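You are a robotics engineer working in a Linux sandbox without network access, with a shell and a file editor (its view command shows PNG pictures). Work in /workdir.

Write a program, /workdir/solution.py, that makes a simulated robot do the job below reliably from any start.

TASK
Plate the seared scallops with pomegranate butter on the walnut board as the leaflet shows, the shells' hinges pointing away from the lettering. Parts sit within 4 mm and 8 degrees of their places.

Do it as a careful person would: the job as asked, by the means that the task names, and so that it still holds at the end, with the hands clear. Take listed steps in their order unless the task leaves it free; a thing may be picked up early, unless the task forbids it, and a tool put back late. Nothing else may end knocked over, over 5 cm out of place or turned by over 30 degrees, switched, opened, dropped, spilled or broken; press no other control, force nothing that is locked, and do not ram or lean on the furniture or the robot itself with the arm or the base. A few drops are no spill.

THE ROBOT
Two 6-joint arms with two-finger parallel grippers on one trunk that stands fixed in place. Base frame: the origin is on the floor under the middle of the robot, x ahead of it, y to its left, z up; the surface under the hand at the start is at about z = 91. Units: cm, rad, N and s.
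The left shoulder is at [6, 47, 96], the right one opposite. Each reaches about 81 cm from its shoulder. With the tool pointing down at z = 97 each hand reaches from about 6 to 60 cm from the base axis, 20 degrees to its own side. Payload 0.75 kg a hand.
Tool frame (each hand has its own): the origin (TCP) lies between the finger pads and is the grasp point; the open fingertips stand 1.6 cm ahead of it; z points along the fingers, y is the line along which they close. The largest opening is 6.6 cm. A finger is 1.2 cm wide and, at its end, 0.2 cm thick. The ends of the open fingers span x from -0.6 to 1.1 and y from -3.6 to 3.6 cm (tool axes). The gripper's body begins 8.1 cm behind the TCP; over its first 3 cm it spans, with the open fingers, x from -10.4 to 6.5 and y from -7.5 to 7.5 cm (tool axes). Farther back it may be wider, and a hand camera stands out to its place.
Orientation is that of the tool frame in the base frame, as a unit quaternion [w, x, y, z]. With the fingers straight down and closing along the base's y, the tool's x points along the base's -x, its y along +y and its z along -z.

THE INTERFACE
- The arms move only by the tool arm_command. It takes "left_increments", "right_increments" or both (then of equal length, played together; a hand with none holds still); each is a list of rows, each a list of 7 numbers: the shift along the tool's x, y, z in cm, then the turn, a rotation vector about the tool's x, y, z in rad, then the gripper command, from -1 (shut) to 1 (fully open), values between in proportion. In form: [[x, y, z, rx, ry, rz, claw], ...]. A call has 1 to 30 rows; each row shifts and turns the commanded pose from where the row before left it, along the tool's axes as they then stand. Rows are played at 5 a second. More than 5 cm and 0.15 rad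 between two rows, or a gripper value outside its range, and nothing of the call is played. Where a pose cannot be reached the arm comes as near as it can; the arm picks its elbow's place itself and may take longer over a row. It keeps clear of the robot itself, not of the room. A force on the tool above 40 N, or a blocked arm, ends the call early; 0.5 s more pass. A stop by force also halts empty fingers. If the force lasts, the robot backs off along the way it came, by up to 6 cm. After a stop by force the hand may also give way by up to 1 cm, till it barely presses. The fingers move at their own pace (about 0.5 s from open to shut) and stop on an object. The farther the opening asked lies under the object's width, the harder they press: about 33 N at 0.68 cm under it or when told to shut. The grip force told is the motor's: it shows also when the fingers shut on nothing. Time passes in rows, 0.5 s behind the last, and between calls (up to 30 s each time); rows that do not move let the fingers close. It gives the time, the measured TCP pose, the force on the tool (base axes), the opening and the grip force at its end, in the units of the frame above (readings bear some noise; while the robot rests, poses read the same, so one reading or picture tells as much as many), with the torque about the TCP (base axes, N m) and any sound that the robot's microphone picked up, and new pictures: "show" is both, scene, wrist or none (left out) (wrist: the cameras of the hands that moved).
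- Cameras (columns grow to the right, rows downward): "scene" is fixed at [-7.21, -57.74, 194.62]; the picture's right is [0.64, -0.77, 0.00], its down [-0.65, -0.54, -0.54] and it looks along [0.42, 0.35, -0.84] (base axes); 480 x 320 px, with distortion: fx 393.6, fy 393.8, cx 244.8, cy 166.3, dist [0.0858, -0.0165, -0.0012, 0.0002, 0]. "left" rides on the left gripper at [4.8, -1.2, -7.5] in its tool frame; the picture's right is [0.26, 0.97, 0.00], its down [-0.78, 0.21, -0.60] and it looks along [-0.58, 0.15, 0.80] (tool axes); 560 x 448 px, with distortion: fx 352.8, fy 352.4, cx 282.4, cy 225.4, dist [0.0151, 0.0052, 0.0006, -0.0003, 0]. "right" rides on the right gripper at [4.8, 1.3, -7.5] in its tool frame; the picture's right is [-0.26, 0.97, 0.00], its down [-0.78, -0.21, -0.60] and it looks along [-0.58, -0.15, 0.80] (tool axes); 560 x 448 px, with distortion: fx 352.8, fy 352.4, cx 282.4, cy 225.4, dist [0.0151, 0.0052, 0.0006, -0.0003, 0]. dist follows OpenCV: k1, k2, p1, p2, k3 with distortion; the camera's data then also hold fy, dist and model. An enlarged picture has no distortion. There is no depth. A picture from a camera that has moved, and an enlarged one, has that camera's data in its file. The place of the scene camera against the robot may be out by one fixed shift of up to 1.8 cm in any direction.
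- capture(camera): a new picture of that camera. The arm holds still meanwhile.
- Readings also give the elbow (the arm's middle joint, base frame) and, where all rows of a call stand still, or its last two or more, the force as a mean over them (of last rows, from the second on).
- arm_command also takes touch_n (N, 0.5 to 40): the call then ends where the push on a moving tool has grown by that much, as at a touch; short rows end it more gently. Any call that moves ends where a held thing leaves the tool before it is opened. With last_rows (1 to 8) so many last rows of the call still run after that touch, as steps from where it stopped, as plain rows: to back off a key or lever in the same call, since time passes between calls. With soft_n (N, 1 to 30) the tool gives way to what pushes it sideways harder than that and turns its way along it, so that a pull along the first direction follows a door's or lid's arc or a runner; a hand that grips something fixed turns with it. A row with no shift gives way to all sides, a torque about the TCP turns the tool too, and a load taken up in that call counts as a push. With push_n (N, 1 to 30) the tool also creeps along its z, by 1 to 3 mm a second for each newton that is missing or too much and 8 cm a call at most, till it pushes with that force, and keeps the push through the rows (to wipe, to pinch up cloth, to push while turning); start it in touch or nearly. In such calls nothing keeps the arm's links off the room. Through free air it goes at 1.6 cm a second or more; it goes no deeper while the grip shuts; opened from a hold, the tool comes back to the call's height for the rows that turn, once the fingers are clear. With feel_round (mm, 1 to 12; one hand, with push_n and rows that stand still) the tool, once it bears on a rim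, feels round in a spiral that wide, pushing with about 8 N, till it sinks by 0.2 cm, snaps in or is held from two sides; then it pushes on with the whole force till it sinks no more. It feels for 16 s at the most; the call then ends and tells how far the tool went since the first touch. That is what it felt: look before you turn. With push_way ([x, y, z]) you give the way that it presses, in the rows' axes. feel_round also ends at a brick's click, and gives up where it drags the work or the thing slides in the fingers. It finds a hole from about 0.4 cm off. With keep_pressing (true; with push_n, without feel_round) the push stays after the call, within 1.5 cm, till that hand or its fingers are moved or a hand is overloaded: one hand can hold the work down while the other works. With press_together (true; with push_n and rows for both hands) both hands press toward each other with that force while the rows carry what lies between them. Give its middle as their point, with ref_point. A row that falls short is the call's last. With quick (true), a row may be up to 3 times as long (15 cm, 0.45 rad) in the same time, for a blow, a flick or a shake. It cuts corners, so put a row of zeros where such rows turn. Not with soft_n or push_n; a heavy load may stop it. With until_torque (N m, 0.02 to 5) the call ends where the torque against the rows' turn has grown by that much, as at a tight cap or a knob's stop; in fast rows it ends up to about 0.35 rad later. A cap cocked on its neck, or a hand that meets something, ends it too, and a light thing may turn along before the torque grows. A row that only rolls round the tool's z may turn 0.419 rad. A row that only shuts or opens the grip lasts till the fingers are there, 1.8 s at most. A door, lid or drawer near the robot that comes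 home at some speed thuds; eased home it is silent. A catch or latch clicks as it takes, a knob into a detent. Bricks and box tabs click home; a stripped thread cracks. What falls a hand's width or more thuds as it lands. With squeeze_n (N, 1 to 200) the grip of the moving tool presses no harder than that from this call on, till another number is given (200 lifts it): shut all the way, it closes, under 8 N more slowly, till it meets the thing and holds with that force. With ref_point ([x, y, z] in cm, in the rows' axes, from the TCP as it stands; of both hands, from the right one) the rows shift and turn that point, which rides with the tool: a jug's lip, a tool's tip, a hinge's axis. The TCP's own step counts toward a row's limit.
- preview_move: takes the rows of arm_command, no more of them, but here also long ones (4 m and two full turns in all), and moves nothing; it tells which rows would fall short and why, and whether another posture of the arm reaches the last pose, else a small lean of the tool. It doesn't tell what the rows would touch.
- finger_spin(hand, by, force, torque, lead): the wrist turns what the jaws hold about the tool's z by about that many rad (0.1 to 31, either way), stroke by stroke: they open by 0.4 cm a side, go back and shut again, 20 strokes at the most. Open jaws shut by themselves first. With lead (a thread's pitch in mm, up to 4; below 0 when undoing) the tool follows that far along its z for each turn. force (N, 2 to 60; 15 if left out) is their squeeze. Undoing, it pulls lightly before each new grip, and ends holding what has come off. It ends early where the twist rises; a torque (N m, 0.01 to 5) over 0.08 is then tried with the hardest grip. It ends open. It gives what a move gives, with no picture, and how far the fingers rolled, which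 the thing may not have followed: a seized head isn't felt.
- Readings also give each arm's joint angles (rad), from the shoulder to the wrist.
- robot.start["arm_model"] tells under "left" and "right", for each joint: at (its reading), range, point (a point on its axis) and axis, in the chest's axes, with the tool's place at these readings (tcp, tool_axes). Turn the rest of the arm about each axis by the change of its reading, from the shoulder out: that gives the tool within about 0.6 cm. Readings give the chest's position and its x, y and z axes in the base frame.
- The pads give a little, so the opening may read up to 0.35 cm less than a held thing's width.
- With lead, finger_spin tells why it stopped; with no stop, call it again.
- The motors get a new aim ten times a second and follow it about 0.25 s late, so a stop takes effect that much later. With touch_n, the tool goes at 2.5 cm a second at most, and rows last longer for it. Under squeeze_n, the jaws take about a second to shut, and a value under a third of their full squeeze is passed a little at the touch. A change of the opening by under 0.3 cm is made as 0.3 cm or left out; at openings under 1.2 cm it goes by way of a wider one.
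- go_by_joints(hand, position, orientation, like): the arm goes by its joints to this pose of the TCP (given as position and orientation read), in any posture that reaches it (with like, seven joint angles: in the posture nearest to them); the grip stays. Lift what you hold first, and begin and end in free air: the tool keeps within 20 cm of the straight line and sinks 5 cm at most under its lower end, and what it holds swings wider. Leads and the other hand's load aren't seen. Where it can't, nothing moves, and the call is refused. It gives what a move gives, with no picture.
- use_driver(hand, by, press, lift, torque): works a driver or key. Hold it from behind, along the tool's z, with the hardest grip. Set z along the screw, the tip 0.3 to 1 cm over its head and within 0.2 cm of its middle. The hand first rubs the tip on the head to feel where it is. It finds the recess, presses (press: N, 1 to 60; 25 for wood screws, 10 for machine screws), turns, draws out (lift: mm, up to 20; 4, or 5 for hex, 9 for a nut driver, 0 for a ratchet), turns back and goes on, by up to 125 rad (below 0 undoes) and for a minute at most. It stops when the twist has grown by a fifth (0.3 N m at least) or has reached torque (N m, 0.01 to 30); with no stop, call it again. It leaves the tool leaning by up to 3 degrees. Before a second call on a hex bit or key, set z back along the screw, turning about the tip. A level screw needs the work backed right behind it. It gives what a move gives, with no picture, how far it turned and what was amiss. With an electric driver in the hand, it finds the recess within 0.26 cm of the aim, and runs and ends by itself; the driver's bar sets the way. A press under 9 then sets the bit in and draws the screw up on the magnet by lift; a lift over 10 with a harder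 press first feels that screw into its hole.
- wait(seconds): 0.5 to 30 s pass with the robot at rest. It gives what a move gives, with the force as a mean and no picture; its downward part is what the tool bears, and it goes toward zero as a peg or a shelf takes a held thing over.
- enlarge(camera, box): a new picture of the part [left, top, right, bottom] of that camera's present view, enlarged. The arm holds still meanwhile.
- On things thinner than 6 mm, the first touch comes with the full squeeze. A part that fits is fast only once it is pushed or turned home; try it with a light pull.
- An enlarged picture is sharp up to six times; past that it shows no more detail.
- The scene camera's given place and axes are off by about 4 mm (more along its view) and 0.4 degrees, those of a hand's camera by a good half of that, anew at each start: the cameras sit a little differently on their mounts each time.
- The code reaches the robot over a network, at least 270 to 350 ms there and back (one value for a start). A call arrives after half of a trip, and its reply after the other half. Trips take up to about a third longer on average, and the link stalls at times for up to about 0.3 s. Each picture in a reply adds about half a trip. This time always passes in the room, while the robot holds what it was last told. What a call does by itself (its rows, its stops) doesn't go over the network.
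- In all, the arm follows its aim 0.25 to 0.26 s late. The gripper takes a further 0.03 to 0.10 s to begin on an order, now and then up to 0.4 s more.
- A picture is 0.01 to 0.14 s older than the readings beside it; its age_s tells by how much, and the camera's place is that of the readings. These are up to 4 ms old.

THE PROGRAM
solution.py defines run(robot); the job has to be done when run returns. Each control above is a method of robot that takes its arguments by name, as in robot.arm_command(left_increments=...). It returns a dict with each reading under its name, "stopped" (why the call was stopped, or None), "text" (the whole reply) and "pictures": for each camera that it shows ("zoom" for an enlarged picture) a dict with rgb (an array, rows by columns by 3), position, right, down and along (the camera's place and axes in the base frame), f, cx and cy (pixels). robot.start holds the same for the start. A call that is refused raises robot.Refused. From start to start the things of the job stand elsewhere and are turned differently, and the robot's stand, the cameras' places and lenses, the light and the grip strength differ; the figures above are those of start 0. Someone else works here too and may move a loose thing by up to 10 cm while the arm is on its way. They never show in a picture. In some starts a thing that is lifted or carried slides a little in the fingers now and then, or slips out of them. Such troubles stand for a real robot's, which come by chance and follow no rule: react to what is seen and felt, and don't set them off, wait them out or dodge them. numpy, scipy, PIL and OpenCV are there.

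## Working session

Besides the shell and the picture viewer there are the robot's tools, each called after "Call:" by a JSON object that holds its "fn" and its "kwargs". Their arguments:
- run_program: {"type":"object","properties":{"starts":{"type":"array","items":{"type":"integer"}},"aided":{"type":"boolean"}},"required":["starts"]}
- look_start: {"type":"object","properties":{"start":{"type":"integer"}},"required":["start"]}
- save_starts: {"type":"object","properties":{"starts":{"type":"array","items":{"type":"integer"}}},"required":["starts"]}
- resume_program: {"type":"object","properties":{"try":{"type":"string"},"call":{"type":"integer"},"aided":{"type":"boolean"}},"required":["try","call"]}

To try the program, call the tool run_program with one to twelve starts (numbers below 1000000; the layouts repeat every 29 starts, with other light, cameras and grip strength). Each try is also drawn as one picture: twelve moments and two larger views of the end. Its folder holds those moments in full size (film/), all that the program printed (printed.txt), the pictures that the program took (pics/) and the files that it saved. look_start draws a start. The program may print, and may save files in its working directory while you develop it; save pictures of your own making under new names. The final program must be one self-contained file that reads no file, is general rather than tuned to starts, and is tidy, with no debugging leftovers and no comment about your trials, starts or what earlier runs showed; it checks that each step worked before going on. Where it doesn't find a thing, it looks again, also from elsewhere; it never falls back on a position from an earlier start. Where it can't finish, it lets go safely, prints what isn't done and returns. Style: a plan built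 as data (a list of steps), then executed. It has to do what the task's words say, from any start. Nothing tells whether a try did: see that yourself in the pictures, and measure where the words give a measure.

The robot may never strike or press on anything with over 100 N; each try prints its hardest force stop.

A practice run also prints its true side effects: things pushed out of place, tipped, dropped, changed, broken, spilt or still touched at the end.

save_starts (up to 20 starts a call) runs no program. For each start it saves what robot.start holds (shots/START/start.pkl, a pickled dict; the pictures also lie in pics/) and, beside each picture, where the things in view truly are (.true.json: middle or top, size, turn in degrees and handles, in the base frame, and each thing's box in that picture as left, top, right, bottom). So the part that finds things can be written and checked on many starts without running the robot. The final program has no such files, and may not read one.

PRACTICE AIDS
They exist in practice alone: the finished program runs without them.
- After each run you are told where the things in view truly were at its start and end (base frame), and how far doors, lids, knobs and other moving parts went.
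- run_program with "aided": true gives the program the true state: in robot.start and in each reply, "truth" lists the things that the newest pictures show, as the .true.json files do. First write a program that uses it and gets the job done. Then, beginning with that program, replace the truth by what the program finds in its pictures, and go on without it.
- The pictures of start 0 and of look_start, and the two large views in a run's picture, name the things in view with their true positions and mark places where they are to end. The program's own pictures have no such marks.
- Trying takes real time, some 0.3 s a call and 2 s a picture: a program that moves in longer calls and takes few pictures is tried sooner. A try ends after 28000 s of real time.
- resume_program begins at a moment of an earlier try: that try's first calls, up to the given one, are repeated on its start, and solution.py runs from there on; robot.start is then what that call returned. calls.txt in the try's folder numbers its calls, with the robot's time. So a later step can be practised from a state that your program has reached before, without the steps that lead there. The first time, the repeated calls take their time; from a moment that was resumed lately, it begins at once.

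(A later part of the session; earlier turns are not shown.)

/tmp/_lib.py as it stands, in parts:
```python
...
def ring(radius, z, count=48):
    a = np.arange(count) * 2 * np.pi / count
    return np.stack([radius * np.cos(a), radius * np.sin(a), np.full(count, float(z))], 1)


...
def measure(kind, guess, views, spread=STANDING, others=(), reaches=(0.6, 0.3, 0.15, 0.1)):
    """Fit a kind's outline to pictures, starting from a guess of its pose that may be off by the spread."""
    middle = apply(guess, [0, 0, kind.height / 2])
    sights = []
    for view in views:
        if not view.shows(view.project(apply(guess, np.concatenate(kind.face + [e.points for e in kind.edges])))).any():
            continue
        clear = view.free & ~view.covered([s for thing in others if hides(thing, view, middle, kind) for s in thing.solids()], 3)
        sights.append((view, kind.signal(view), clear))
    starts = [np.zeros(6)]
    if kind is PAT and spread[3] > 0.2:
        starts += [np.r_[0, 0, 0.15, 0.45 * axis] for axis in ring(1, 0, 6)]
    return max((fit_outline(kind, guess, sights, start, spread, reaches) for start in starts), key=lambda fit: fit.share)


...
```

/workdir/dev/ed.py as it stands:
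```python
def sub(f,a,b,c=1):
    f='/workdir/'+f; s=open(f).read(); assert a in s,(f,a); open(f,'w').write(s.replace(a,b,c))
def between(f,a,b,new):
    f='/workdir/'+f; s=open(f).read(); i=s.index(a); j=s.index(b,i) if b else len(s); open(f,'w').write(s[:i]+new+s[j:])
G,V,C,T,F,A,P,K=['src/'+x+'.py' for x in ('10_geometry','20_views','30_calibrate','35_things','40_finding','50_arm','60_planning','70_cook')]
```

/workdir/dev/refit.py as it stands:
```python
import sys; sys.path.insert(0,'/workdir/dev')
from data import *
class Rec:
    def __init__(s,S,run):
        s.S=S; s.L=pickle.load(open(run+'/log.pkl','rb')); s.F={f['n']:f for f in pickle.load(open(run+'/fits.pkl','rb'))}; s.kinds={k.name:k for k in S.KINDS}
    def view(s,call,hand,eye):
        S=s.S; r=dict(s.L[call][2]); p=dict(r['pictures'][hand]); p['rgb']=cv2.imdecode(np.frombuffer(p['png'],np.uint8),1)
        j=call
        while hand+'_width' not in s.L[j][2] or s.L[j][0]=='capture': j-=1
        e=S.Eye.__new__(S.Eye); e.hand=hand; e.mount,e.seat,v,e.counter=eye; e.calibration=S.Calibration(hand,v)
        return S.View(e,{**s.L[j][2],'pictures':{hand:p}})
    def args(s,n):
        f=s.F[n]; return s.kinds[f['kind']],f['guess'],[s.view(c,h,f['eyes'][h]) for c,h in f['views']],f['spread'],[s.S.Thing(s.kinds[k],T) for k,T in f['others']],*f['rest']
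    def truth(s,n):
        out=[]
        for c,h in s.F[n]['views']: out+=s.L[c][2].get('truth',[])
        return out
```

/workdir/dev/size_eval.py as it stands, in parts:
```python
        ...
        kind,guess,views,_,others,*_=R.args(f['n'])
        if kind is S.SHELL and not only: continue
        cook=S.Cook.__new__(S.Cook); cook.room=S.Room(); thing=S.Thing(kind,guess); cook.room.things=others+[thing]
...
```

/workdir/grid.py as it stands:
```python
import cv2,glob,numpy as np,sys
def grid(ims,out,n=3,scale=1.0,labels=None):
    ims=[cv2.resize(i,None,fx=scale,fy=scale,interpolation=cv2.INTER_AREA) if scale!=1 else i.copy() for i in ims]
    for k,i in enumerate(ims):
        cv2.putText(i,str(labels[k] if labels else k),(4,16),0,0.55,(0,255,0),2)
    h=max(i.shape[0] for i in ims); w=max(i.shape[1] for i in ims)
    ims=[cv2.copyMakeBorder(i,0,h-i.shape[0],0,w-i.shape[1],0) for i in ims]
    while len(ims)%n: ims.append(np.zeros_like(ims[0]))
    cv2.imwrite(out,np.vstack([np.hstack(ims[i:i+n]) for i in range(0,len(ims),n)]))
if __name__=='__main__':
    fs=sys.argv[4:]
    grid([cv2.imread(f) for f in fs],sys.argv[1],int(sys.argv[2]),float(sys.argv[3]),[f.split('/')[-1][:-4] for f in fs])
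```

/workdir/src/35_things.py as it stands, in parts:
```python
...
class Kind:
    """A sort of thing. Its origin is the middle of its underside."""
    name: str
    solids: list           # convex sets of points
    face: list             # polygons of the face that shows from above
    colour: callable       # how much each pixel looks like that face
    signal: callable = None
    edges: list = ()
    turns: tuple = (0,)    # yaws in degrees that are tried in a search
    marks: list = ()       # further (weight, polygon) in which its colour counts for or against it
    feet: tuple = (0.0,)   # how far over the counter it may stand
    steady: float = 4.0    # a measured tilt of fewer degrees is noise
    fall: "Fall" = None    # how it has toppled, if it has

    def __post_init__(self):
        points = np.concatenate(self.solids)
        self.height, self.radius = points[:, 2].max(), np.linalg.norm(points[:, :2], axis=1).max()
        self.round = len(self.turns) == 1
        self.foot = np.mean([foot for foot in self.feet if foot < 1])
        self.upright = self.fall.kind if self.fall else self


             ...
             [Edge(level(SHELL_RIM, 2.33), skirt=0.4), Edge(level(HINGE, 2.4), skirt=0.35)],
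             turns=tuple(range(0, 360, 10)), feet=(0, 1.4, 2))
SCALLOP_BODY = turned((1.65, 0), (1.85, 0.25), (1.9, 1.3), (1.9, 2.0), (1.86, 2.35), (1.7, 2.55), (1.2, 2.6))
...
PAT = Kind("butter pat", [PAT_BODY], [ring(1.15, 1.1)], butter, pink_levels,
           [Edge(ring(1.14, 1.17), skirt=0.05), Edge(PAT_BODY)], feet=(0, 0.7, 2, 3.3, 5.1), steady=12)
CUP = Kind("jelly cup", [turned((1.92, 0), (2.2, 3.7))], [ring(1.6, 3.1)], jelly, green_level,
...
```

```bash
cd /workdir; for s in 15 18; do echo == $s; grep -v -E '^    fit|sink|fingers' runs/028_start$s/printed.txt | cut -c1-160 | head -90; done
```

```text
== 15
[0] TOUR
[51] calibrated: used 1.00 board 0.01 n 3842 [0.18, 0.29]
[51] carry shell left at [48.2 51.3 94. ] span 45 h -75 t 21 -> at [53.1 24.9 95.4] span 48 h -1 t 22
[65] [65] SLIP shell at [ 51.  41. 103.]
Trying again: slipped.
[66] find again shell
[78] sized up shell [48.3 45.5 91. ] tilt 0.0 yaw -132.8
[78] carry shell left at [43.3 40.4 94.2] span 34 h -19 t 21 -> at [52.8 25.  95.6] span 48 h -1 t 22
Trying again: the shell is not where it was.
[87] find again shell
[100] sized up shell [33.5 48.9 91. ] tilt 0.0 yaw -98.8
[100] carry shell left at [37.6 48.3 94. ] span 29 h -8 t 21 -> at [53.1 24.9 95.4] span 48 h -1 t 22
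[115] [115] SLIP shell at [ 51.  31. 100.]
Trying again: slipped.
[117] find again shell
[130] sized up shell [43.9 36.6 91. ] tilt 0.0 yaw -83.6
[130] carry shell left at [48.  37.1 94. ] span 39 h 6 t 21 -> at [53.1 24.9 95.4] span 48 h -1 t 22
[146] [146] SLIP shell at [53. 25. 97.]
Trying again: slipped.
[148] find again shell
[161] sized up shell [49.  25.1 92.4] tilt 0.0 yaw -95.4
[161] draw out [52.8 39.5 91. ]
[196] sized up shell [50.6 34.8 91. ] tilt 0.0 yaw -1.4
[196] carry shell left at [51.3 42.7 94.1] span 41 h -42 t 30 -> at [52.9 16.2 95.5] span 50 h -1 t 30
[207] [207] SLIP shell at [ 52.  34. 103.]
Trying again: slipped.
[208] find again shell
[220] sized up shell [48.6 39.6 91. ] tilt 0.0 yaw -121.0
Trying again: no hand can take the shell.
Trying again: no hand can take the shell.
Trying again: no hand can take the shell.
Trying again: no hand can take the shell.
Trying again: no hand can take the shell.
Trying again: no hand can take the shell.
Trying again: no hand can take the shell.
Trying again: no hand can take the shell.
Trying again: no hand can take the shell.
Trying again: no hand can take the shell.
Trying again: no hand can take the shell.
Trying again: no hand can take the shell.
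Stopping: the shell does not get to its place.
Not done: the shell at the place of shell 2.
Not done: the shell at the place of shell 3.
=== END
                                                                                                                                                                
SUMMARY carries 5 last seen:
[65] SLIP shell at [ 51.  41. 103.]
[65] slipped.
  [78] sized True shell [48.3 45.5 91. ] t0; true ([48.5, 44.6, 92.3], 2)
[85] the shell is not where it was.
  [100] sized True shell [33.5 48.9 91. ] t0; true ([33.9, 48.3, 92.2], 0)
[115] SLIP shell at [ 51.  31. 100.]
[115] slipped.
  [130] sized True shell [43.9 36.6 91. ] t0; true ([44.1, 36.0, 92.2], 0)
[146] SLIP shell at [53. 25. 97.]
[146] slipped.
  [161] sized True shell [49.  25.1 92.4] t0; true ([49.1, 24.3, 93.6], 0)
  [161] drag [-3.1 -5.3  0. ]
  [196] sized True shell [50.6 34.8 91. ] t0; true ([50.5, 34.4, 92.2], 0)
[207] SLIP shell at [ 52.  34. 103.]
[207] slipped.
  [220] sized True shell [48.6 39.6 91. ] t0; true ([48.7, 38.7, 92.2], 1)
[220] no hand can take the shell.
[222] no hand can take the shell.
[223] no hand can take the shell.
[224] no hand can take the shell.
[225] no hand can take the shell.
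[226] no hand can take the shell.
[227] no hand can take the shell.
[228] no hand can take the shell.
[229] no hand can take the shell.
[230] no hand can take the shell.
[231] no hand can take the shell.
[232] no hand can take the shell.
[232] Stopping: the shell does not get to its place.
[235] Not done: the shell at the place of shell 2.
[235] Not done: the shell at the place of shell 3.
TRUE she 74.0t13 she 0.6 she 144.8
real s 410 calls 236
== 18
[0] TOUR
[51] calibrated: used 1.00 board 0.12 n 3943 [0.17, 0.3]
[51] carry shell left at [47.5 31.  94. ] span 41 h 8 t 21 -> at [41.8  3.9 95.4] span 55 h -110 t 22
Trying again: the shell is not where it was.
[59] find again shell
[72] sized up shell [45.1 39.1 91. ] tilt 0.0 yaw -84.3
[72] carry shell left at [48.9 39.5 94.2] span 37 h 5 t 29 -> at [41.9  4.2 95.6] span 54 h -110 t 29
   [call 85] None ['heard: thud']
[86] [86] SLIP shell at [ 50.  27. 104.]
Trying again: slipped.
[87] find again shell
[99] sized up shell [41.1 32.6 91. ] tilt 0.0 yaw -97.5
[99] carry shell left at [47.3 44.8 94.2] span 36 h -30 t 29 -> at [41.9  4.2 95.6] span 54 h -110 t 29
[110] [110] SLIP shell at [44. 40. 99.]
Trying again: slipped.
[112] find again shell
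[124] sized up shell [43.6 45.3 91. ] tilt 0.0 yaw -127.1
[124] carry shell left at [46.9 42.9 94.1] span 36 h -37 t 29 -> at [41.8  3.9 95.5] span 54 h -110 t 29
[136] [136] SLIP shell at [ 48.  36. 105.]
Trying again: slipped.
[137] find again shell
[150] sized up shell [45.2 45.  91. ] tilt 0.0 yaw -147.6
[150] draw out [45.2 45.  91. ]
[173] sized up shell [41.8 45.1 91. ] tilt 0.0 yaw -144.1
[173] carry shell left at [44.2 41.8 94. ] span 37 h -54 t 21 -> at [41.8  3.9 95.4] span 55 h -110 t 22
[186] [186] SLIP shell at [ 47.  18. 106.]
Trying again: slipped.
[187] find again shell
[200] sized up shell [45.7 31.  91. ] tilt 0.0 yaw -146.9
[200] draw out [41.1 32.6 91. ]
Trying again: the shell is not where it was.
[210] find again shell
[223] sized up shell [39.3 33.3 91.9] tilt 33.5 yaw -110.7
[223] draw out [39.3 33.3 91.9]
[248] sized up shell [38.8 34.8 91.4] tilt 12.9 yaw -114.6
[248] draw out [38.8 34.8 91.4]
[268] sized up shell [38.9 35.9 91.4] tilt 10.9 yaw -112.3
[268] draw out [38.9 35.9 91.4]
[292] sized up shell [39.4 38.4 91. ] tilt 0.0 yaw -118.0
[292] draw out [45.7 31.  91. ]
[320] sized up shell [43.6 30.2 91. ] tilt 0.0 yaw -155.3
[320] draw out [39.4 38.4 91. ]
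[342] sized up shell [39.2 40.2 91. ] tilt 0.0 yaw -117.9
[342] draw out [43.6 30.2 91. ]
[363] sized up shell [42.6 30.4 91. ] tilt 0.0 yaw -157.6
[363] carry shell left at [44.1 26.6 94. ] span 41 h -67 t 21 -> at [41.8  3.9 95.4] span 55 h -110 t 22
Trying again: the left hand does not settle on its aim.
Stopping: the shell does not get to its place.
Not done: the shell at the place of shell 1.
Not done: the shell at the place of shell 2.
Not done: the shell at the place of shell 3.
=== END
                                                                                                                                                                
SUMMARY carries 6 last seen:
[57] the shell is not where it was.
  [72] sized True shell [45.1 39.1 91. ] t0; true ([45.8, 39.0, 92.2], 0)
[86] SLIP shell at [ 50.  27. 104.]
[86] slipped.
  [99] sized True shell [41.1 32.6 91. ] t0; true ([41.7, 32.5, 92.2], 0)
[110] SLIP shell at [44. 40. 99.]
[110] slipped.
  [124] sized True shell [43.6 45.3 91. ] t0; true ([44.2, 45.0, 92.2], 0)
[136] SLIP shell at [ 48.  36. 105.]
[136] slipped.
  [150] sized True shell [45.2 45.  91. ] t0; true ([45.7, 44.7, 92.2], 0)
  [150] drag [-4.6  0.   0. ]
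  [173] sized True shell [41.8 45.1 91. ] t0; true ([42.3, 44.7, 92.2], 0)
[186] SLIP shell at [ 47.  18. 106.]
[186] slipped.
  [200] sized True shell [45.7 31.  91. ] t0; true ([46.2, 30.6, 92.2], 0)
  [200] drag [1.1 6.  0. ]
[208] the shell is not where it was.
  [223] sized True shell [39.3 33.3 91.9] t34; true ([40.5, 32.8, 92.7], 33)
  [223] drag [-1.1  6.   0. ]
  [248] sized True shell [38.8 34.8 91.4] t13; true ([39.6, 34.6, 92.5], 12)
  [248] drag [-0.5  2.6  0. ]
  [268] sized True shell [38.9 35.9 91.4] t11; true ([39.7, 35.7, 92.4], 10)
  [268] drag [0.8 4.5 0. ]
  [292] sized True shell [39.4 38.4 91. ] t0; true ([40.0, 38.2, 92.2], 0)
  [292] drag [-3.4 -1.2  0. ]
  [320] sized True shell [43.6 30.2 91. ] t0; true ([44.0, 29.8, 92.2], 0)
  [320] drag [-0.5  2.6  0. ]
  [342] sized True shell [39.2 40.2 91. ] t0; true ([39.8, 40.0, 92.2], 0)
  [342] drag [-2.4  0.9  0. ]
  [363] sized True shell [42.6 30.4 91. ] t0; true ([43.0, 30.0, 92.2], 0)
[405] the left hand does not settle on its aim.
[405] Stopping: the shell does not get to its place.
[408] Not done: the shell at the place of shell 1.
[408] Not done: the shell at the place of shell 2.
[408] Not done: the shell at the place of shell 3.
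```

```bash
cd /workdir; grep -E 'sized|SLIP|drag' runs/028_start5/printed.txt | tail -32 | cut -c1-150; python3 dev/size_eval.py runs/028_start5 @160 -v; ls runs/028_start5/fits | sed -n 1,40p | tr '\n' ' '
```

```text
[1075] sized up shell [40.6 23.2 91. ] tilt 0.0 yaw 10.0
[1136] sized up shell [40.6 23.  91. ] tilt 0.0 yaw 10.0
[1197] sized up shell [40.6 23.2 91. ] tilt 0.0 yaw 10.0
[62] SLIP shell at [32. 31. 98.]
  [76] sized True shell [35.3 30.2 91. ] t0; true ([35.1, 29.9, 92.2], 0)
[88] SLIP shell at [45. 26. 99.]
  [102] sized False shell [45.2 36.6 91. ] t0; true ([50.2, 33.2, 92.2], 0)
  [160] sized False shell [40.6 23.2 91. ] t0; true ([40.8, 22.8, 92.8], 43)
  [193] drag [-2.6  0.   0. ]
  [212] sized True shell [48.3 33.5 91. ] t0; true ([48.7, 33.2, 92.2], 0)
[225] SLIP shell at [ 52.  34. 104.]
  [238] sized True shell [50.3 33.4 91. ] t0; true ([50.6, 33.1, 92.2], 0)
  [238] drag [-3.4  1.2  0. ]
  [261] sized True shell [47.1 34.2 91. ] t0; true ([47.5, 34.0, 92.2], 0)
[274] SLIP shell at [ 53.  28. 106.]
  [288] sized True shell [49.8 33.5 91. ] t0; true ([50.1, 33.2, 92.2], 0)
  [288] drag [-3.6  0.   0. ]
  [311] sized True shell [46.5 33.5 91. ] t0; true ([46.8, 33.3, 92.2], 0)
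  [408] sized False shell [40.6 23.  91. ] t0; true ([40.8, 22.8, 92.8], 42)
  [469] sized False shell [40.6 23.2 91. ] t0; true ([40.8, 22.8, 92.8], 42)
  [529] sized False shell [40.6 23.2 91. ] t0; true ([40.8, 22.8, 92.8], 42)
  [590] sized False shell [40.6 23.  91. ] t0; true ([40.8, 22.8, 92.8], 42)
  [651] sized False shell [40.6 23.2 91. ] t0; true ([40.8, 22.8, 92.8], 42)
  [711] sized False shell [40.6 23.2 91. ] t0; true ([40.8, 22.8, 92.8], 42)
  [772] sized False shell [40.6 23.  91. ] t0; true ([40.8, 22.8, 92.8], 42)
  [833] sized False shell [40.6 23.2 91. ] t0; true ([40.8, 22.8, 92.8], 42)
  [893] sized False shell [40.6 23.2 91. ] t0; true ([40.8, 22.8, 92.8], 42)
  [954] sized False shell [40.6 23.  91. ] t0; true ([40.8, 22.8, 92.8], 42)
  [1015] sized False shell [40.6 23.2 91. ] t0; true ([40.8, 22.8, 92.8], 42)
  [1075] sized False shell [40.6 23.2 91. ] t0; true ([40.8, 22.8, 92.8], 42)
  [1136] sized False shell [40.6 23.  91. ] t0; true ([40.8, 22.8, 92.8], 42)
  [1197] sized False shell [40.6 23.2 91. ] t0; true ([40.8, 22.8, 92.8], 42)
BAD /028_start5 160 False shell lean 0 tilt 0 [40.6 23.2 92.2] true [40.8, 22.8, 92.8] 43 |
       shell None
026_0__confirm.jpg 027_0_measure_anew.jpg 027_1_measure_anew.jpg 027_2_measure_anew.jpg 028_0_measure_anew.jpg 028_1_measure_anew.jpg 028_2_measure_anew.jpg 029_0_measure_anew.jpg 029_1_measure_anew.jpg 029_2_measure_anew.jpg 030_0_measure_anew.jpg 030_1_measure_anew.jpg 030_2_measure_anew.jpg 031_0__confirm.jpg 032_0_measure_anew.jpg 032_1_measure_anew.jpg 032_2_measure_anew.jpg 033_0_measure_anew.jpg 033_1_measure_anew.jpg 033_2_measure_anew.jpg 034_0__confirm.jpg 035_0_feel_for.jpg 036_0_feel_for.jpg 037_0_feel_for.jpg 038_0__confirm.jpg 039_0__confirm.jpg 039_1__confirm.jpg 040_0__confirm.jpg 040_1__confirm.jpg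 041_0__confirm.jpg 041_1__confirm.jpg 042_0__confirm.jpg 043_0_measure_anew.jpg 043_1_measure_anew.jpg 043_2_measure_anew.jpg 044_0_measure_anew.jpg 044_1_measure_anew.jpg 044_2_measure_anew.jpg 045_0_measure_anew.jpg 045_1_measure_anew.jpg 
```

```bash
cd /workdir; python3 -c "
import cv2,numpy as np
cv2.imwrite('view/t.jpg',np.hstack([cv2.imread('runs/028_start5/fits/033_%d_measure_anew.jpg'%i) for i in range(3)]))"
```

```text
(no output)
```

View /workdir/view/t.jpg

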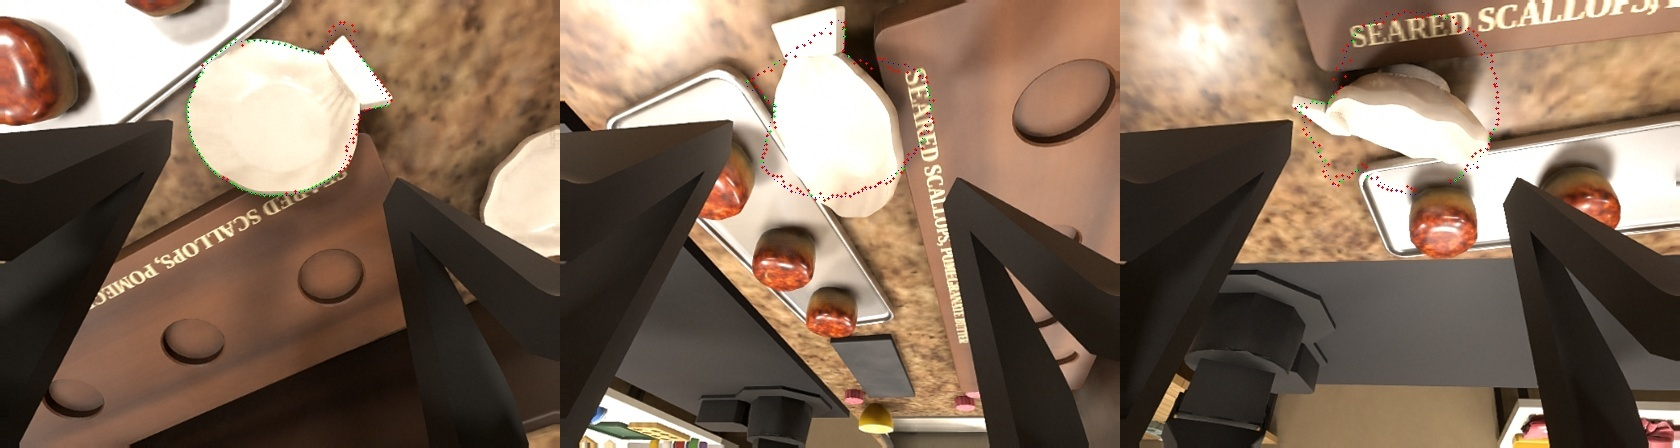

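```bash
cd /workdir; python3 - <<'E'
import sys; sys.path.insert(0,'dev')
from ed import *
sub(F,'''    if kind is PAT and spread[3] > 0.2:
        starts += [np.r_[0, 0, 0.15, 0.45 * axis] for axis in ring(1, 0, 6)]
''','''    if kind.lean and spread[3] > 0.2:
        starts += [np.r_[0, 0, 0.25 * kind.radius * kind.lean, kind.lean * axis] for axis in ring(1, 0, 6)]
''')
sub(T,'''    fall: "Fall" = None ''','''    lean: float = 0.0      # how steeply it is apt to lean on a neighbour, in rad
    fall: "Fall" = None ''')
sub(T,"turns=tuple(range(0, 360, 10)), feet=(0, 1.4, 2))","turns=tuple(range(0, 360, 10)), feet=(0, 1.4, 2), lean=0.65)")
sub(T,"feet=(0, 0.7, 2, 3.3, 5.1), steady=12)","feet=(0, 0.7, 2, 3.3, 5.1), steady=12, lean=0.45)")
E
cat dev/data.py | head -30; time python3 dev/size_eval.py runs/028_start5 @160 @408 @469 @529 @590 -v
```

```text
import pickle, numpy as np, cv2, sys
sys.path.insert(0,'/workdir')
np.set_printoptions(precision=2,suppress=True,linewidth=200)
def load(run):
    L=pickle.load(open(f'{run}/log.pkl','rb'))
    for n,k,r in L:
        for p in r.get('pictures',{}).values():
            if 'png' in p: p['rgb']=cv2.imdecode(np.frombuffer(p.pop('png'),np.uint8),1)
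    return L
def alltruth(L):
    T=[]
    for n,k,r in L:
        for t in r.get('truth',[]):
            if 'size' in t and not any(o['centre']==t['centre'] for o in T): T.append(t)
    return T
def lib(*names):
    import glob,types
    src=''.join(open(f).read() for f in sorted(glob.glob('/workdir/src/*.py')) if not names or any(n in f for n in names))
    open('/tmp/_lib.py','w').write(src)
    m=types.ModuleType('lib'); sys.modules['lib']=m; exec(compile(src,'/tmp/_lib.py','exec'),m.__dict__); return m
from grid import grid
def calibrated(S,run):
    L=load(run); eyes={h:S.Eye(h,L[0][2]) for h in S.HANDS}
    for h,(m,s,v) in pickle.load(open(run+'/cal.pkl','rb')).items(): eyes[h].mount,eyes[h].seat,eyes[h].calibration=m,s,S.Calibration(h,v)
    V=[S.View(eyes[h],r) for _,k,r in L[1:] for h in S.HANDS if h in r['pictures'] and h+'_width' in r]
    T=alltruth(L)
    return L,eyes,V,T
def ortho(S,V,T,z,half,res,mincos=0.8,mode='median'):
    G=S.apply(T,S.level_grid((-half[0],half[0]),(-half[1],half[1]),0,res)); G[...,2]=z; st=[]
    for v in V:
    /028_start5 160 True shell lean 0 tilt 44 [40.8 22.9 92.9] true [40.8, 22.8, 92.8] 43 | 0:0.91
      lean 0 merit 0.91 share 0.80 n 350 [41.56 22.57 92.06] tilt 44
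    /028_start5 408 True shell lean 0 tilt 43 [40.8 22.9 92.9] true [40.8, 22.8, 92.8] 42 | 0:0.93
      lean 0 merit 0.93 share 0.82 n 343 [41.59 22.56 92.06] tilt 43
    /028_start5 469 True shell lean 0 tilt 43 [40.8 22.9 92.9] true [40.8, 22.8, 92.8] 42 | 0:0.91
      lean 0 merit 0.91 share 0.80 n 348 [41.57 22.58 92.04] tilt 43
    /028_start5 529 True shell lean 0 tilt 43 [40.8 22.9 92.9] true [40.8, 22.8, 92.8] 42 | 0:0.92
      lean 0 merit 0.92 share 0.81 n 345 [41.57 22.57 92.07] tilt 43
    /028_start5 590 True shell lean 0 tilt 43 [40.8 22.9 92.9] true [40.8, 22.8, 92.8] 42 | 0:0.91
      lean 0 merit 0.91 share 0.80 n 334 [41.58 22.55 92.05] tilt 43
real	0m21.388s
user	0m21.275s
sys	0m0.214s
```

```bash
cd /workdir; sed -i "s/if kind is S.SHELL and not only: continue/if (kind is S.SHELL) != ('-s' in sys.argv) and not only: continue/" dev/size_eval.py; (python3 dev/size_eval.py runs/028_start1[058] -s > /tmp/a.txt &  python3 dev/size_eval.py runs/028_start21 runs/028_start6 runs/028_start25 -s > /tmp/b.txt; wait); cat /tmp/a.txt /tmp/b.txt | cut -c1-130
```

```text
    028_start10 76 True shell lean 0 tilt 16 [48.6 30.3 94.1] true [49.7, 30.0, 93.9] 16 | 0:1.18 0:1.18
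    028_start10 97 True shell lean 0 tilt 0 [48.3 31.8 94.2] true [49.5, 31.5, 94.2] 0 | 0:1.24 0:1.24
    028_start10 124 True shell lean 0 tilt 0 [48.7 30.3 93.6] true [49.8, 30.0, 93.6] 0 | 0:1.27 0:1.27
    028_start10 205 True shell lean 0 tilt 0 [45.5 57.4 92.2] true [46.6, 56.8, 92.2] 0 | 0:1.26 0:1.26
    028_start10 235 True shell lean 0 tilt 0 [50.2 46.9 92.2] true [51.4, 46.4, 92.2] 0 | 0:1.24 0:1.24
    028_start10 258 True shell lean 0 tilt 0 [48.1 46.9 92.2] true [49.3, 46.4, 92.2] 0 | 0:1.23 0:1.23
    028_start15 78 True shell lean 0 tilt 0 [48.3 45.5 92.2] true [48.5, 44.6, 92.3] 2 | 0:1.25 0:1.25
    028_start15 100 True shell lean 0 tilt 0 [33.5 48.9 92.2] true [33.9, 48.3, 92.2] 0 | 0:1.19 0:1.19
    028_start15 130 True shell lean 0 tilt 0 [43.9 36.6 92.2] true [44.1, 36.0, 92.2] 0 | 0:1.26 0:1.26
    028_start15 161 True shell lean 0 tilt 0 [49.  25.1 93.6] true [49.1, 24.3, 93.6] 0 | 0:1.30 0:1.30
    028_start15 196 True shell lean 0 tilt 0 [50.6 34.8 92.2] true [50.5, 34.4, 92.2] 0 | 0:1.24 0:1.24
    028_start15 220 True shell lean 0 tilt 0 [48.6 39.6 92.2] true [48.7, 38.7, 92.2] 1 | 0:1.23 0:1.23
    028_start18 72 True shell lean 0 tilt 0 [45.1 39.1 92.2] true [45.8, 39.0, 92.2] 0 | 0:1.26 0:1.26
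    028_start18 99 True shell lean 0 tilt 0 [41.1 32.6 92.2] true [41.7, 32.5, 92.2] 0 | 0:1.25 0:1.25
    028_start18 124 True shell lean 0 tilt 0 [43.6 45.3 92.2] true [44.2, 45.0, 92.2] 0 | 0:1.26 0:1.26
    028_start18 150 True shell lean 0 tilt 0 [45.2 45.  92.2] true [45.7, 44.7, 92.2] 0 | 0:1.20 0:1.20
    028_start18 173 True shell lean 0 tilt 0 [41.8 45.1 92.2] true [42.3, 44.7, 92.2] 0 | 0:1.27 0:1.27
    028_start18 200 True shell lean 0 tilt 0 [45.7 31.  92.2] true [46.2, 30.6, 92.2] 0 | 0:1.21 0:1.21
    028_start18 223 True shell lean 0 tilt 34 [40.  33.  92.9] true [40.5, 32.8, 92.7] 33 | 0:0.81 0:0.81
    028_start18 248 True shell lean 0 tilt 13 [39.1 34.9 92.6] true [39.6, 34.6, 92.5] 12 | 0:1.15
    028_start18 268 True shell lean 0 tilt 11 [39.1 35.9 92.5] true [39.7, 35.7, 92.4] 10 | 0:1.15 0:1.14
    028_start18 292 True shell lean 0 tilt 0 [39.4 38.4 92.2] true [40.0, 38.2, 92.2] 0 | 0:1.24
    028_start18 320 True shell lean 0 tilt 0 [43.6 30.2 92.2] true [44.0, 29.8, 92.2] 0 | 0:1.27 0:1.27
    028_start18 342 True shell lean 0 tilt 0 [39.2 40.2 92.2] true [39.8, 40.0, 92.2] 0 | 0:1.24 0:1.24
    028_start18 363 True shell lean 0 tilt 0 [42.6 30.4 92.2] true [43.0, 30.0, 92.2] 0 | 0:1.28 0:1.28
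    028_start21 108 True shell lean 0 tilt 0 [45.4 36.7 92.2] true [45.8, 37.1, 92.2] 0 | 0:1.27 0:1.27
    028_start21 130 True shell lean 0 tilt 0 [43.4 38.4 92.2] true [43.8, 38.7, 92.2] 0 | 0:1.28 0:1.28
    028_start21 159 True shell lean 0 tilt 0 [45.5 15.9 93.6] true [46.0, 16.1, 93.6] 0 | 0:1.28 0:1.28
    028_start21 185 True shell lean 0 tilt 0 [45.6 15.7 93.6] true [46.1, 15.9, 93.6] 0 | 0:1.29 0:1.29
    028_start21 240 True shell lean 0 tilt 0 [34.7 45.6 92.2] true [34.8, 45.5, 92.2] 0 | 0:1.19 0:1.19
    028_start25 111 True shell lean 0 tilt 8 [45.2 37.3 92.4] true [45.2, 37.3, 92.4] 7 | 0:1.19 0:1.19
BAD 028_start25 165 False shell lean 0 tilt 0 [37.  10.4 92.2] true [49.6, 12.3, 94.7] 0 |
    /028_start6 104 True shell lean 0 tilt 0 [44.2 14.6 93.6] true [44.1, 14.1, 93.6] 0 | 0:1.25 0:1.25
```

```bash
cd /workdir; cat src/10_geometry.py src/50_arm.py
```

```text
"""Plate three scallops in shells, with butter, jelly and lemon, on the walnut board.

The arms calibrate themselves on the pattern of the counter, survey it with the hand cameras, and
then work through PLAN. Each part is found anew before it is taken, measured in the fingers before
it is set down, and measured again where it lies. Lengths are in cm.
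"""
import itertools
from collections import Counter
from contextlib import suppress
from dataclasses import dataclass, replace

import cv2
import numpy as np
from scipy.ndimage import gaussian_filter1d, median
from scipy.spatial import ConvexHull
from scipy.spatial.distance import cdist
from scipy.spatial.transform import Rotation

TABLE, COUNTER_DEPTH = 91.0, 29.0
HANDS = ("left", "right")
OPEN = 6.6
UP = np.array([0.0, 0.0, 1.0])


class Trouble(Exception):
    """A step did not work out."""


# ---------------------------------------------------------------- poses

def rot_x(a):
    c, s = np.cos(a), np.sin(a)
    return np.array([[1.0, 0, 0], [0, c, -s], [0, s, c]])


def rot_y(a):
    c, s = np.cos(a), np.sin(a)
    return np.array([[c, 0, s], [0, 1.0, 0], [-s, 0, c]])


def rot_z(a):
    c, s = np.cos(a), np.sin(a)
    return np.array([[c, -s, 0], [s, c, 0], [0, 0, 1.0]])


def rot(vector):
    return cv2.Rodrigues(np.asarray(vector, float))[0]


def rotvec(matrix):
    return Rotation.from_matrix(matrix).as_rotvec()


def wrap(a):
    return (a + np.pi) % (2 * np.pi) - np.pi


def pose(position=(0, 0, 0), rotation=None):
    T = np.eye(4)
    T[:3, 3] = position
    if rotation is not None:
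        T[:3, :3] = rotation
    return T


def inv(T):
    return pose(-T[:3, :3].T @ T[:3, 3], T[:3, :3].T)


def apply(T, points):
    return np.asarray(points, float) @ T[:3, :3].T + T[:3, 3]


def shifted(T, shift):
    return pose(T[:3, 3] + shift, T[:3, :3])


def flat(x, y, z, yaw=0.0):
    return pose((x, y, z), rot_z(yaw))


def yaw_of(T):
    return np.arctan2(T[1, 0] - T[0, 1], T[0, 0] + T[1, 1])


def tilt_of(T):
    return np.arccos(np.clip(T[2, 2], -1, 1))


def levelled(T):
    return flat(*T[:3, 3], yaw_of(T))


def apart(A, B):
    """Distance between two poses, seen from above."""
    return np.linalg.norm(A[:2, 3] - B[:2, 3])


def pointing(heading, tilt=0.0, lean=0.0):
    """Tool axes with the fingers down and the camera facing the heading (all in degrees).

    The tilt swings the fingers toward the heading, the lean swings them to the left of it.
    """
    heading, tilt, lean = np.radians([heading, tilt, lean])
    return rot_z(heading) @ rot_x(lean) @ rot_y(-tilt) @ np.diag([-1.0, 1.0, -1.0])


def ring(radius, z, count=48):
    a = np.arange(count) * 2 * np.pi / count
    return np.stack([radius * np.cos(a), radius * np.sin(a), np.full(count, float(z))], 1)


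# ---------------------------------------------------------------- kinematics

SHOULDER = {"left": np.array([6.0, 47.0, 96.0]), "right": np.array([6.0, -47.0, 96.0])}
UPPER_ARM, FOREARM, HAND = np.hypot(30.0, 6.0), 30.0, 20.0
ELBOW_BEND = np.arctan2(6.0, 30.0)
REACH = 59.3


def joints_for(hand, T):
    """Joint angles of the ideal arm for a tool pose; beyond its reach the arm is taken as straight."""
    wrist = T[:3, 3] - HAND * T[:3, 2] - SHOULDER[hand]
    span = np.clip(np.linalg.norm(wrist), 5.0, UPPER_ARM + FOREARM - 1e-6)
    rise = np.arccos((UPPER_ARM ** 2 + span ** 2 - FOREARM ** 2) / (2 * UPPER_ARM * span))
    bend = np.arccos((span ** 2 - UPPER_ARM ** 2 - FOREARM ** 2) / (2 * UPPER_ARM * FOREARM))
    waist = np.arctan2(wrist[1], wrist[0])
    shoulder = np.arctan2(np.hypot(wrist[0], wrist[1]), wrist[2]) - rise - ELBOW_BEND
    elbow = bend + ELBOW_BEND
    M = (rot_z(waist) @ rot_y(shoulder + elbow)).T @ T[:3, :3]
    return np.array([waist, shoulder, elbow, np.arctan2(M[1, 2], M[0, 2]),
                     np.arccos(np.clip(M[2, 2], -1, 1)), np.arctan2(M[2, 1], -M[2, 0])])


def links(hand, q):
    """Elbow, wrist and tool pose of the ideal arm."""
    waist = rot_z(q[0])
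    forearm = waist @ rot_y(q[1] + q[2])
    elbow = SHOULDER[hand] + UPPER_ARM * (waist @ rot_y(q[1] + ELBOW_BEND))[:, 2]
    wrist = elbow + FOREARM * forearm[:, 2]
    R = forearm @ rot_z(q[3]) @ rot_y(q[4]) @ rot_z(q[5])
    return elbow, wrist, pose(wrist + HAND * R[:, 2], R)


def reachable(hand, T, reach=REACH):
    if not 25.0 < np.linalg.norm(T[:3, 3] - HAND * T[:3, 2] - SHOULDER[hand]) < reach:
        return False
    q = joints_for(hand, T)
    return abs(q[0]) < 1.9 and abs(q[3]) < 1.2 and 0.45 < q[4] < 2.12 and abs(q[5]) < 2.95


def weight_on(q):
    """How hard the arm's weight pulls at each joint, in arbitrary units."""
    forearm = np.sin(q[1] + q[2])
    hand = forearm * np.cos(q[4]) + np.cos(q[1] + q[2]) * np.sin(q[4]) * np.cos(q[3])
    return np.array([0, np.sin(q[1] + ELBOW_BEND) + 0.6 * forearm + 0.15 * hand, forearm + 0.25 * hand,
                     -forearm * np.sin(q[3]) * np.sin(q[4]), hand, 0])


class Calibration:
    """How an arm truly stands when its motors read certain angles."""

    # joint zeros, sag under the arm's weight, place and tilt of the foot, place and turn of the tool
    SPREAD = np.r_[np.radians([2, 2, 2, 3, 3, 3]), np.radians([0.3] * 4), 0.3, 0.3, 0.5,
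                   np.radians([0.5, 0.5]), [0.06] * 3, np.radians([0.25] * 3)]

    def __init__(self, hand, values=None):
        self.hand = hand
        self.values = v = np.zeros(len(self.SPREAD)) if values is None else values
        self.foot = pose(SHOULDER[hand] + v[10:13], rot([v[13], v[14], 0])) @ pose(-SHOULDER[hand])
        self.play = pose(v[15:18], rot(v[18:21]))

    def error(self, q):
        return self.values[:6] + np.r_[0, self.values[6:10], 0] * weight_on(q)

    def tool(self, q):
        return self.foot @ links(self.hand, q + self.error(q))[2] @ self.play

    def joints(self, T):
        q = joints_for(self.hand, inv(self.foot) @ T @ inv(self.play))
        return q - self.error(q - self.error(q))


# ---------------------------------------------------------------- one arm

SAG = np.radians([0, -0.62, -0.9, -0.5, 0.3, 0])
FRICTION = np.radians([0.15, 0.7, 0.5, 0.15, 0.25, 0.25])
WAIST_ELBOW, SHOULDER_ONLY = np.array([[1, 0, 1, 0, 0, 0], [0, 1, 0, 0, 0, 0]])


class Arm:
    """Drives one arm by its joints, which sag and stick."""

    def __init__(self, robot, hand):
        self.robot, self.hand, self.reply = robot, hand, robot.start
        self.eye = Eye(hand, robot.start)
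        self.opening = OPEN
        self.rebase()

    @property
    def q(self):
        return joints_for(self.hand, tool_pose(self.reply, self.hand))

    @property
    def tool(self):
        return self.eye.calibration.tool(self.q)

    @property
    def width(self):
        return self.reply[self.hand + "_width"]

    def rebase(self, lead=0.0):
        """Reckon the command anew from the readings."""
        self.command = self.q + SAG * weight_on(self.q) + lead

    def play(self, commands, **options):
        """Send joint commands, one for each row."""
        for i in range(0, len(commands), 30):
            rows = []
            for command in commands[i:i + 30]:
                step = inv(links(self.hand, self.command)[2]) @ links(self.hand, command)[2]
                rows.append([*step[:3, 3], *rotvec(step[:3, :3]), 2 * self.opening / OPEN - 1])
                self.command = command
            self.reply = self.robot.arm_command(**{self.hand + "_increments": np.array(rows).tolist()}, **options)
            if self.reply["stopped"]:
                self.rebase()
                raise Trouble(f"the {self.hand} arm was stopped: {self.reply['stopped']}")

    def glide(self, *stops, speed=1.0, rows=1, rest=1):
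        """Move the joint commands through the stops."""
        commands, last = [], self.command
        for stop in stops:
            A, B = links(self.hand, last)[2], links(self.hand, stop)[2]
            size = max(np.linalg.norm(B[:3, 3] - A[:3, 3]) / 2.5, np.abs(stop - last).max() / 0.06,
                       np.linalg.norm(rotvec(A[:3, :3].T @ B[:3, :3])) / 0.1)
            count = max(rows, int(np.ceil(size / speed)))
            commands += [last + (stop - last) * k / count for k in range(1, count + 1)]
            last = stop
        self.play(commands + [last] * rest)

    def travel(self, *stops, speed=1.0):
        """Go roughly through joint readings."""
        self.glide(*[q + SAG * weight_on(q) for q in stops], speed=speed, rest=3)

    def make_up(self, T, point, q):
        """Joints that put a point of the tool where pose T has it, with the waist and the elbow left as in q."""
        free = np.eye(6)[[1, 3, 4, 5]]

        def miss(change):
            tool = self.eye.calibration.tool(q + change @ free)
            return np.r_[50 * (apply(tool, point) - apply(T, point)), 60 * rotvec(tool[:3, :3] @ T[:3, :3].T)]

        return q + gauss_newton(miss, np.zeros(4), [0.1] * 4, [1e3] * 2) @ free

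    def landing(self, z, point):
        """The joints at which the shoulder alone has brought a point of the tool to a height."""
        q = self.q
        for _ in range(3):
            at = apply(self.eye.calibration.tool(q), point)
            q = q + SHOULDER_ONLY * (at[2] - z) / lever(self.hand, at)
        return q

    def miss(self, T, point):
        """How far from its place in pose T the shoulder alone would land a point of the tool."""
        place = apply(T, point)
        return np.linalg.norm(apply(self.eye.calibration.tool(self.landing(place[2], point)), point) - place)

    def close_in(self, T, point, height, within, stray=np.inf):
        """Bring a point of the tool down to a height over its place in pose T, and in line with that place.

        The shoulder sticks most, so it only ever goes down. The waist and the elbow are mended while they
        stray by more than the given angle; after that the wrist makes up for what they miss.
        """
        for _ in range(6):
            goal = self.eye.calibration.joints(T)
            high = apply(self.tool, point)[2] - apply(T, point)[2] - height > 0.1
            if np.abs((goal - self.q) * WAIST_ELBOW).max() < stray:
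                if not high and self.miss(T, point) < within:
                    break
                goal = self.make_up(T, point, goal + WAIST_ELBOW * (self.q - goal))
            change = goal - SHOULDER_ONLY * height / lever(self.hand, apply(T, point)) - self.q
            change[1] = max(change[1], 0) * high
            self.glide(self.command + change, rows=4)

    def sink(self, z, point):
        """Lower a point of the tool to a height by the shoulder, with no third try in case it has met something."""
        for slack in (0.05, 0.12):
            if apply(self.tool, point)[2] > z + slack:
                self.glide(self.command + self.landing(z, point) - self.q, rows=4)

    def lift(self, height):
        angle = height / lever(self.hand, self.tool[:3, 3])
        self.glide(self.command - SHOULDER_ONLY * (angle + 2 * FRICTION), rows=6, speed=0.5)

    def slide(self, shift):
        """Shift the tool in a straight line, in short steps that each make up for the last."""
        start = self.tool
        path = [self.eye.calibration.joints(shifted(start, shift * k))
                for k in np.linspace(0, 1, int(np.linalg.norm(shift) / 0.7) + 2)[1:]]
        way = np.sign(path[-1] - self.q)
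        self.glide(self.command + FRICTION * np.where(SHOULDER_ONLY, 0.8 * (way - 1), 0.6 * way))
        for q in path:
            self.glide(self.command + (q - self.q), rows=2, rest=0)

    def set_fingers(self, opening, force):
        self.opening = opening
        self.play([self.command] * 3, squeeze_n=force)

    def look(self):
        return View(self.eye, {**self.reply, "pictures": self.robot.capture(camera=self.hand)["pictures"]})


def lever(hand, point):
    return np.linalg.norm(point[:2] - SHOULDER[hand][:2])


def raised(hand, q, height):
    """Joints at which the shoulder alone has lifted the tool by a height."""
    return q - SHOULDER_ONLY * height / lever(hand, links(hand, q)[2][:3, 3])
```

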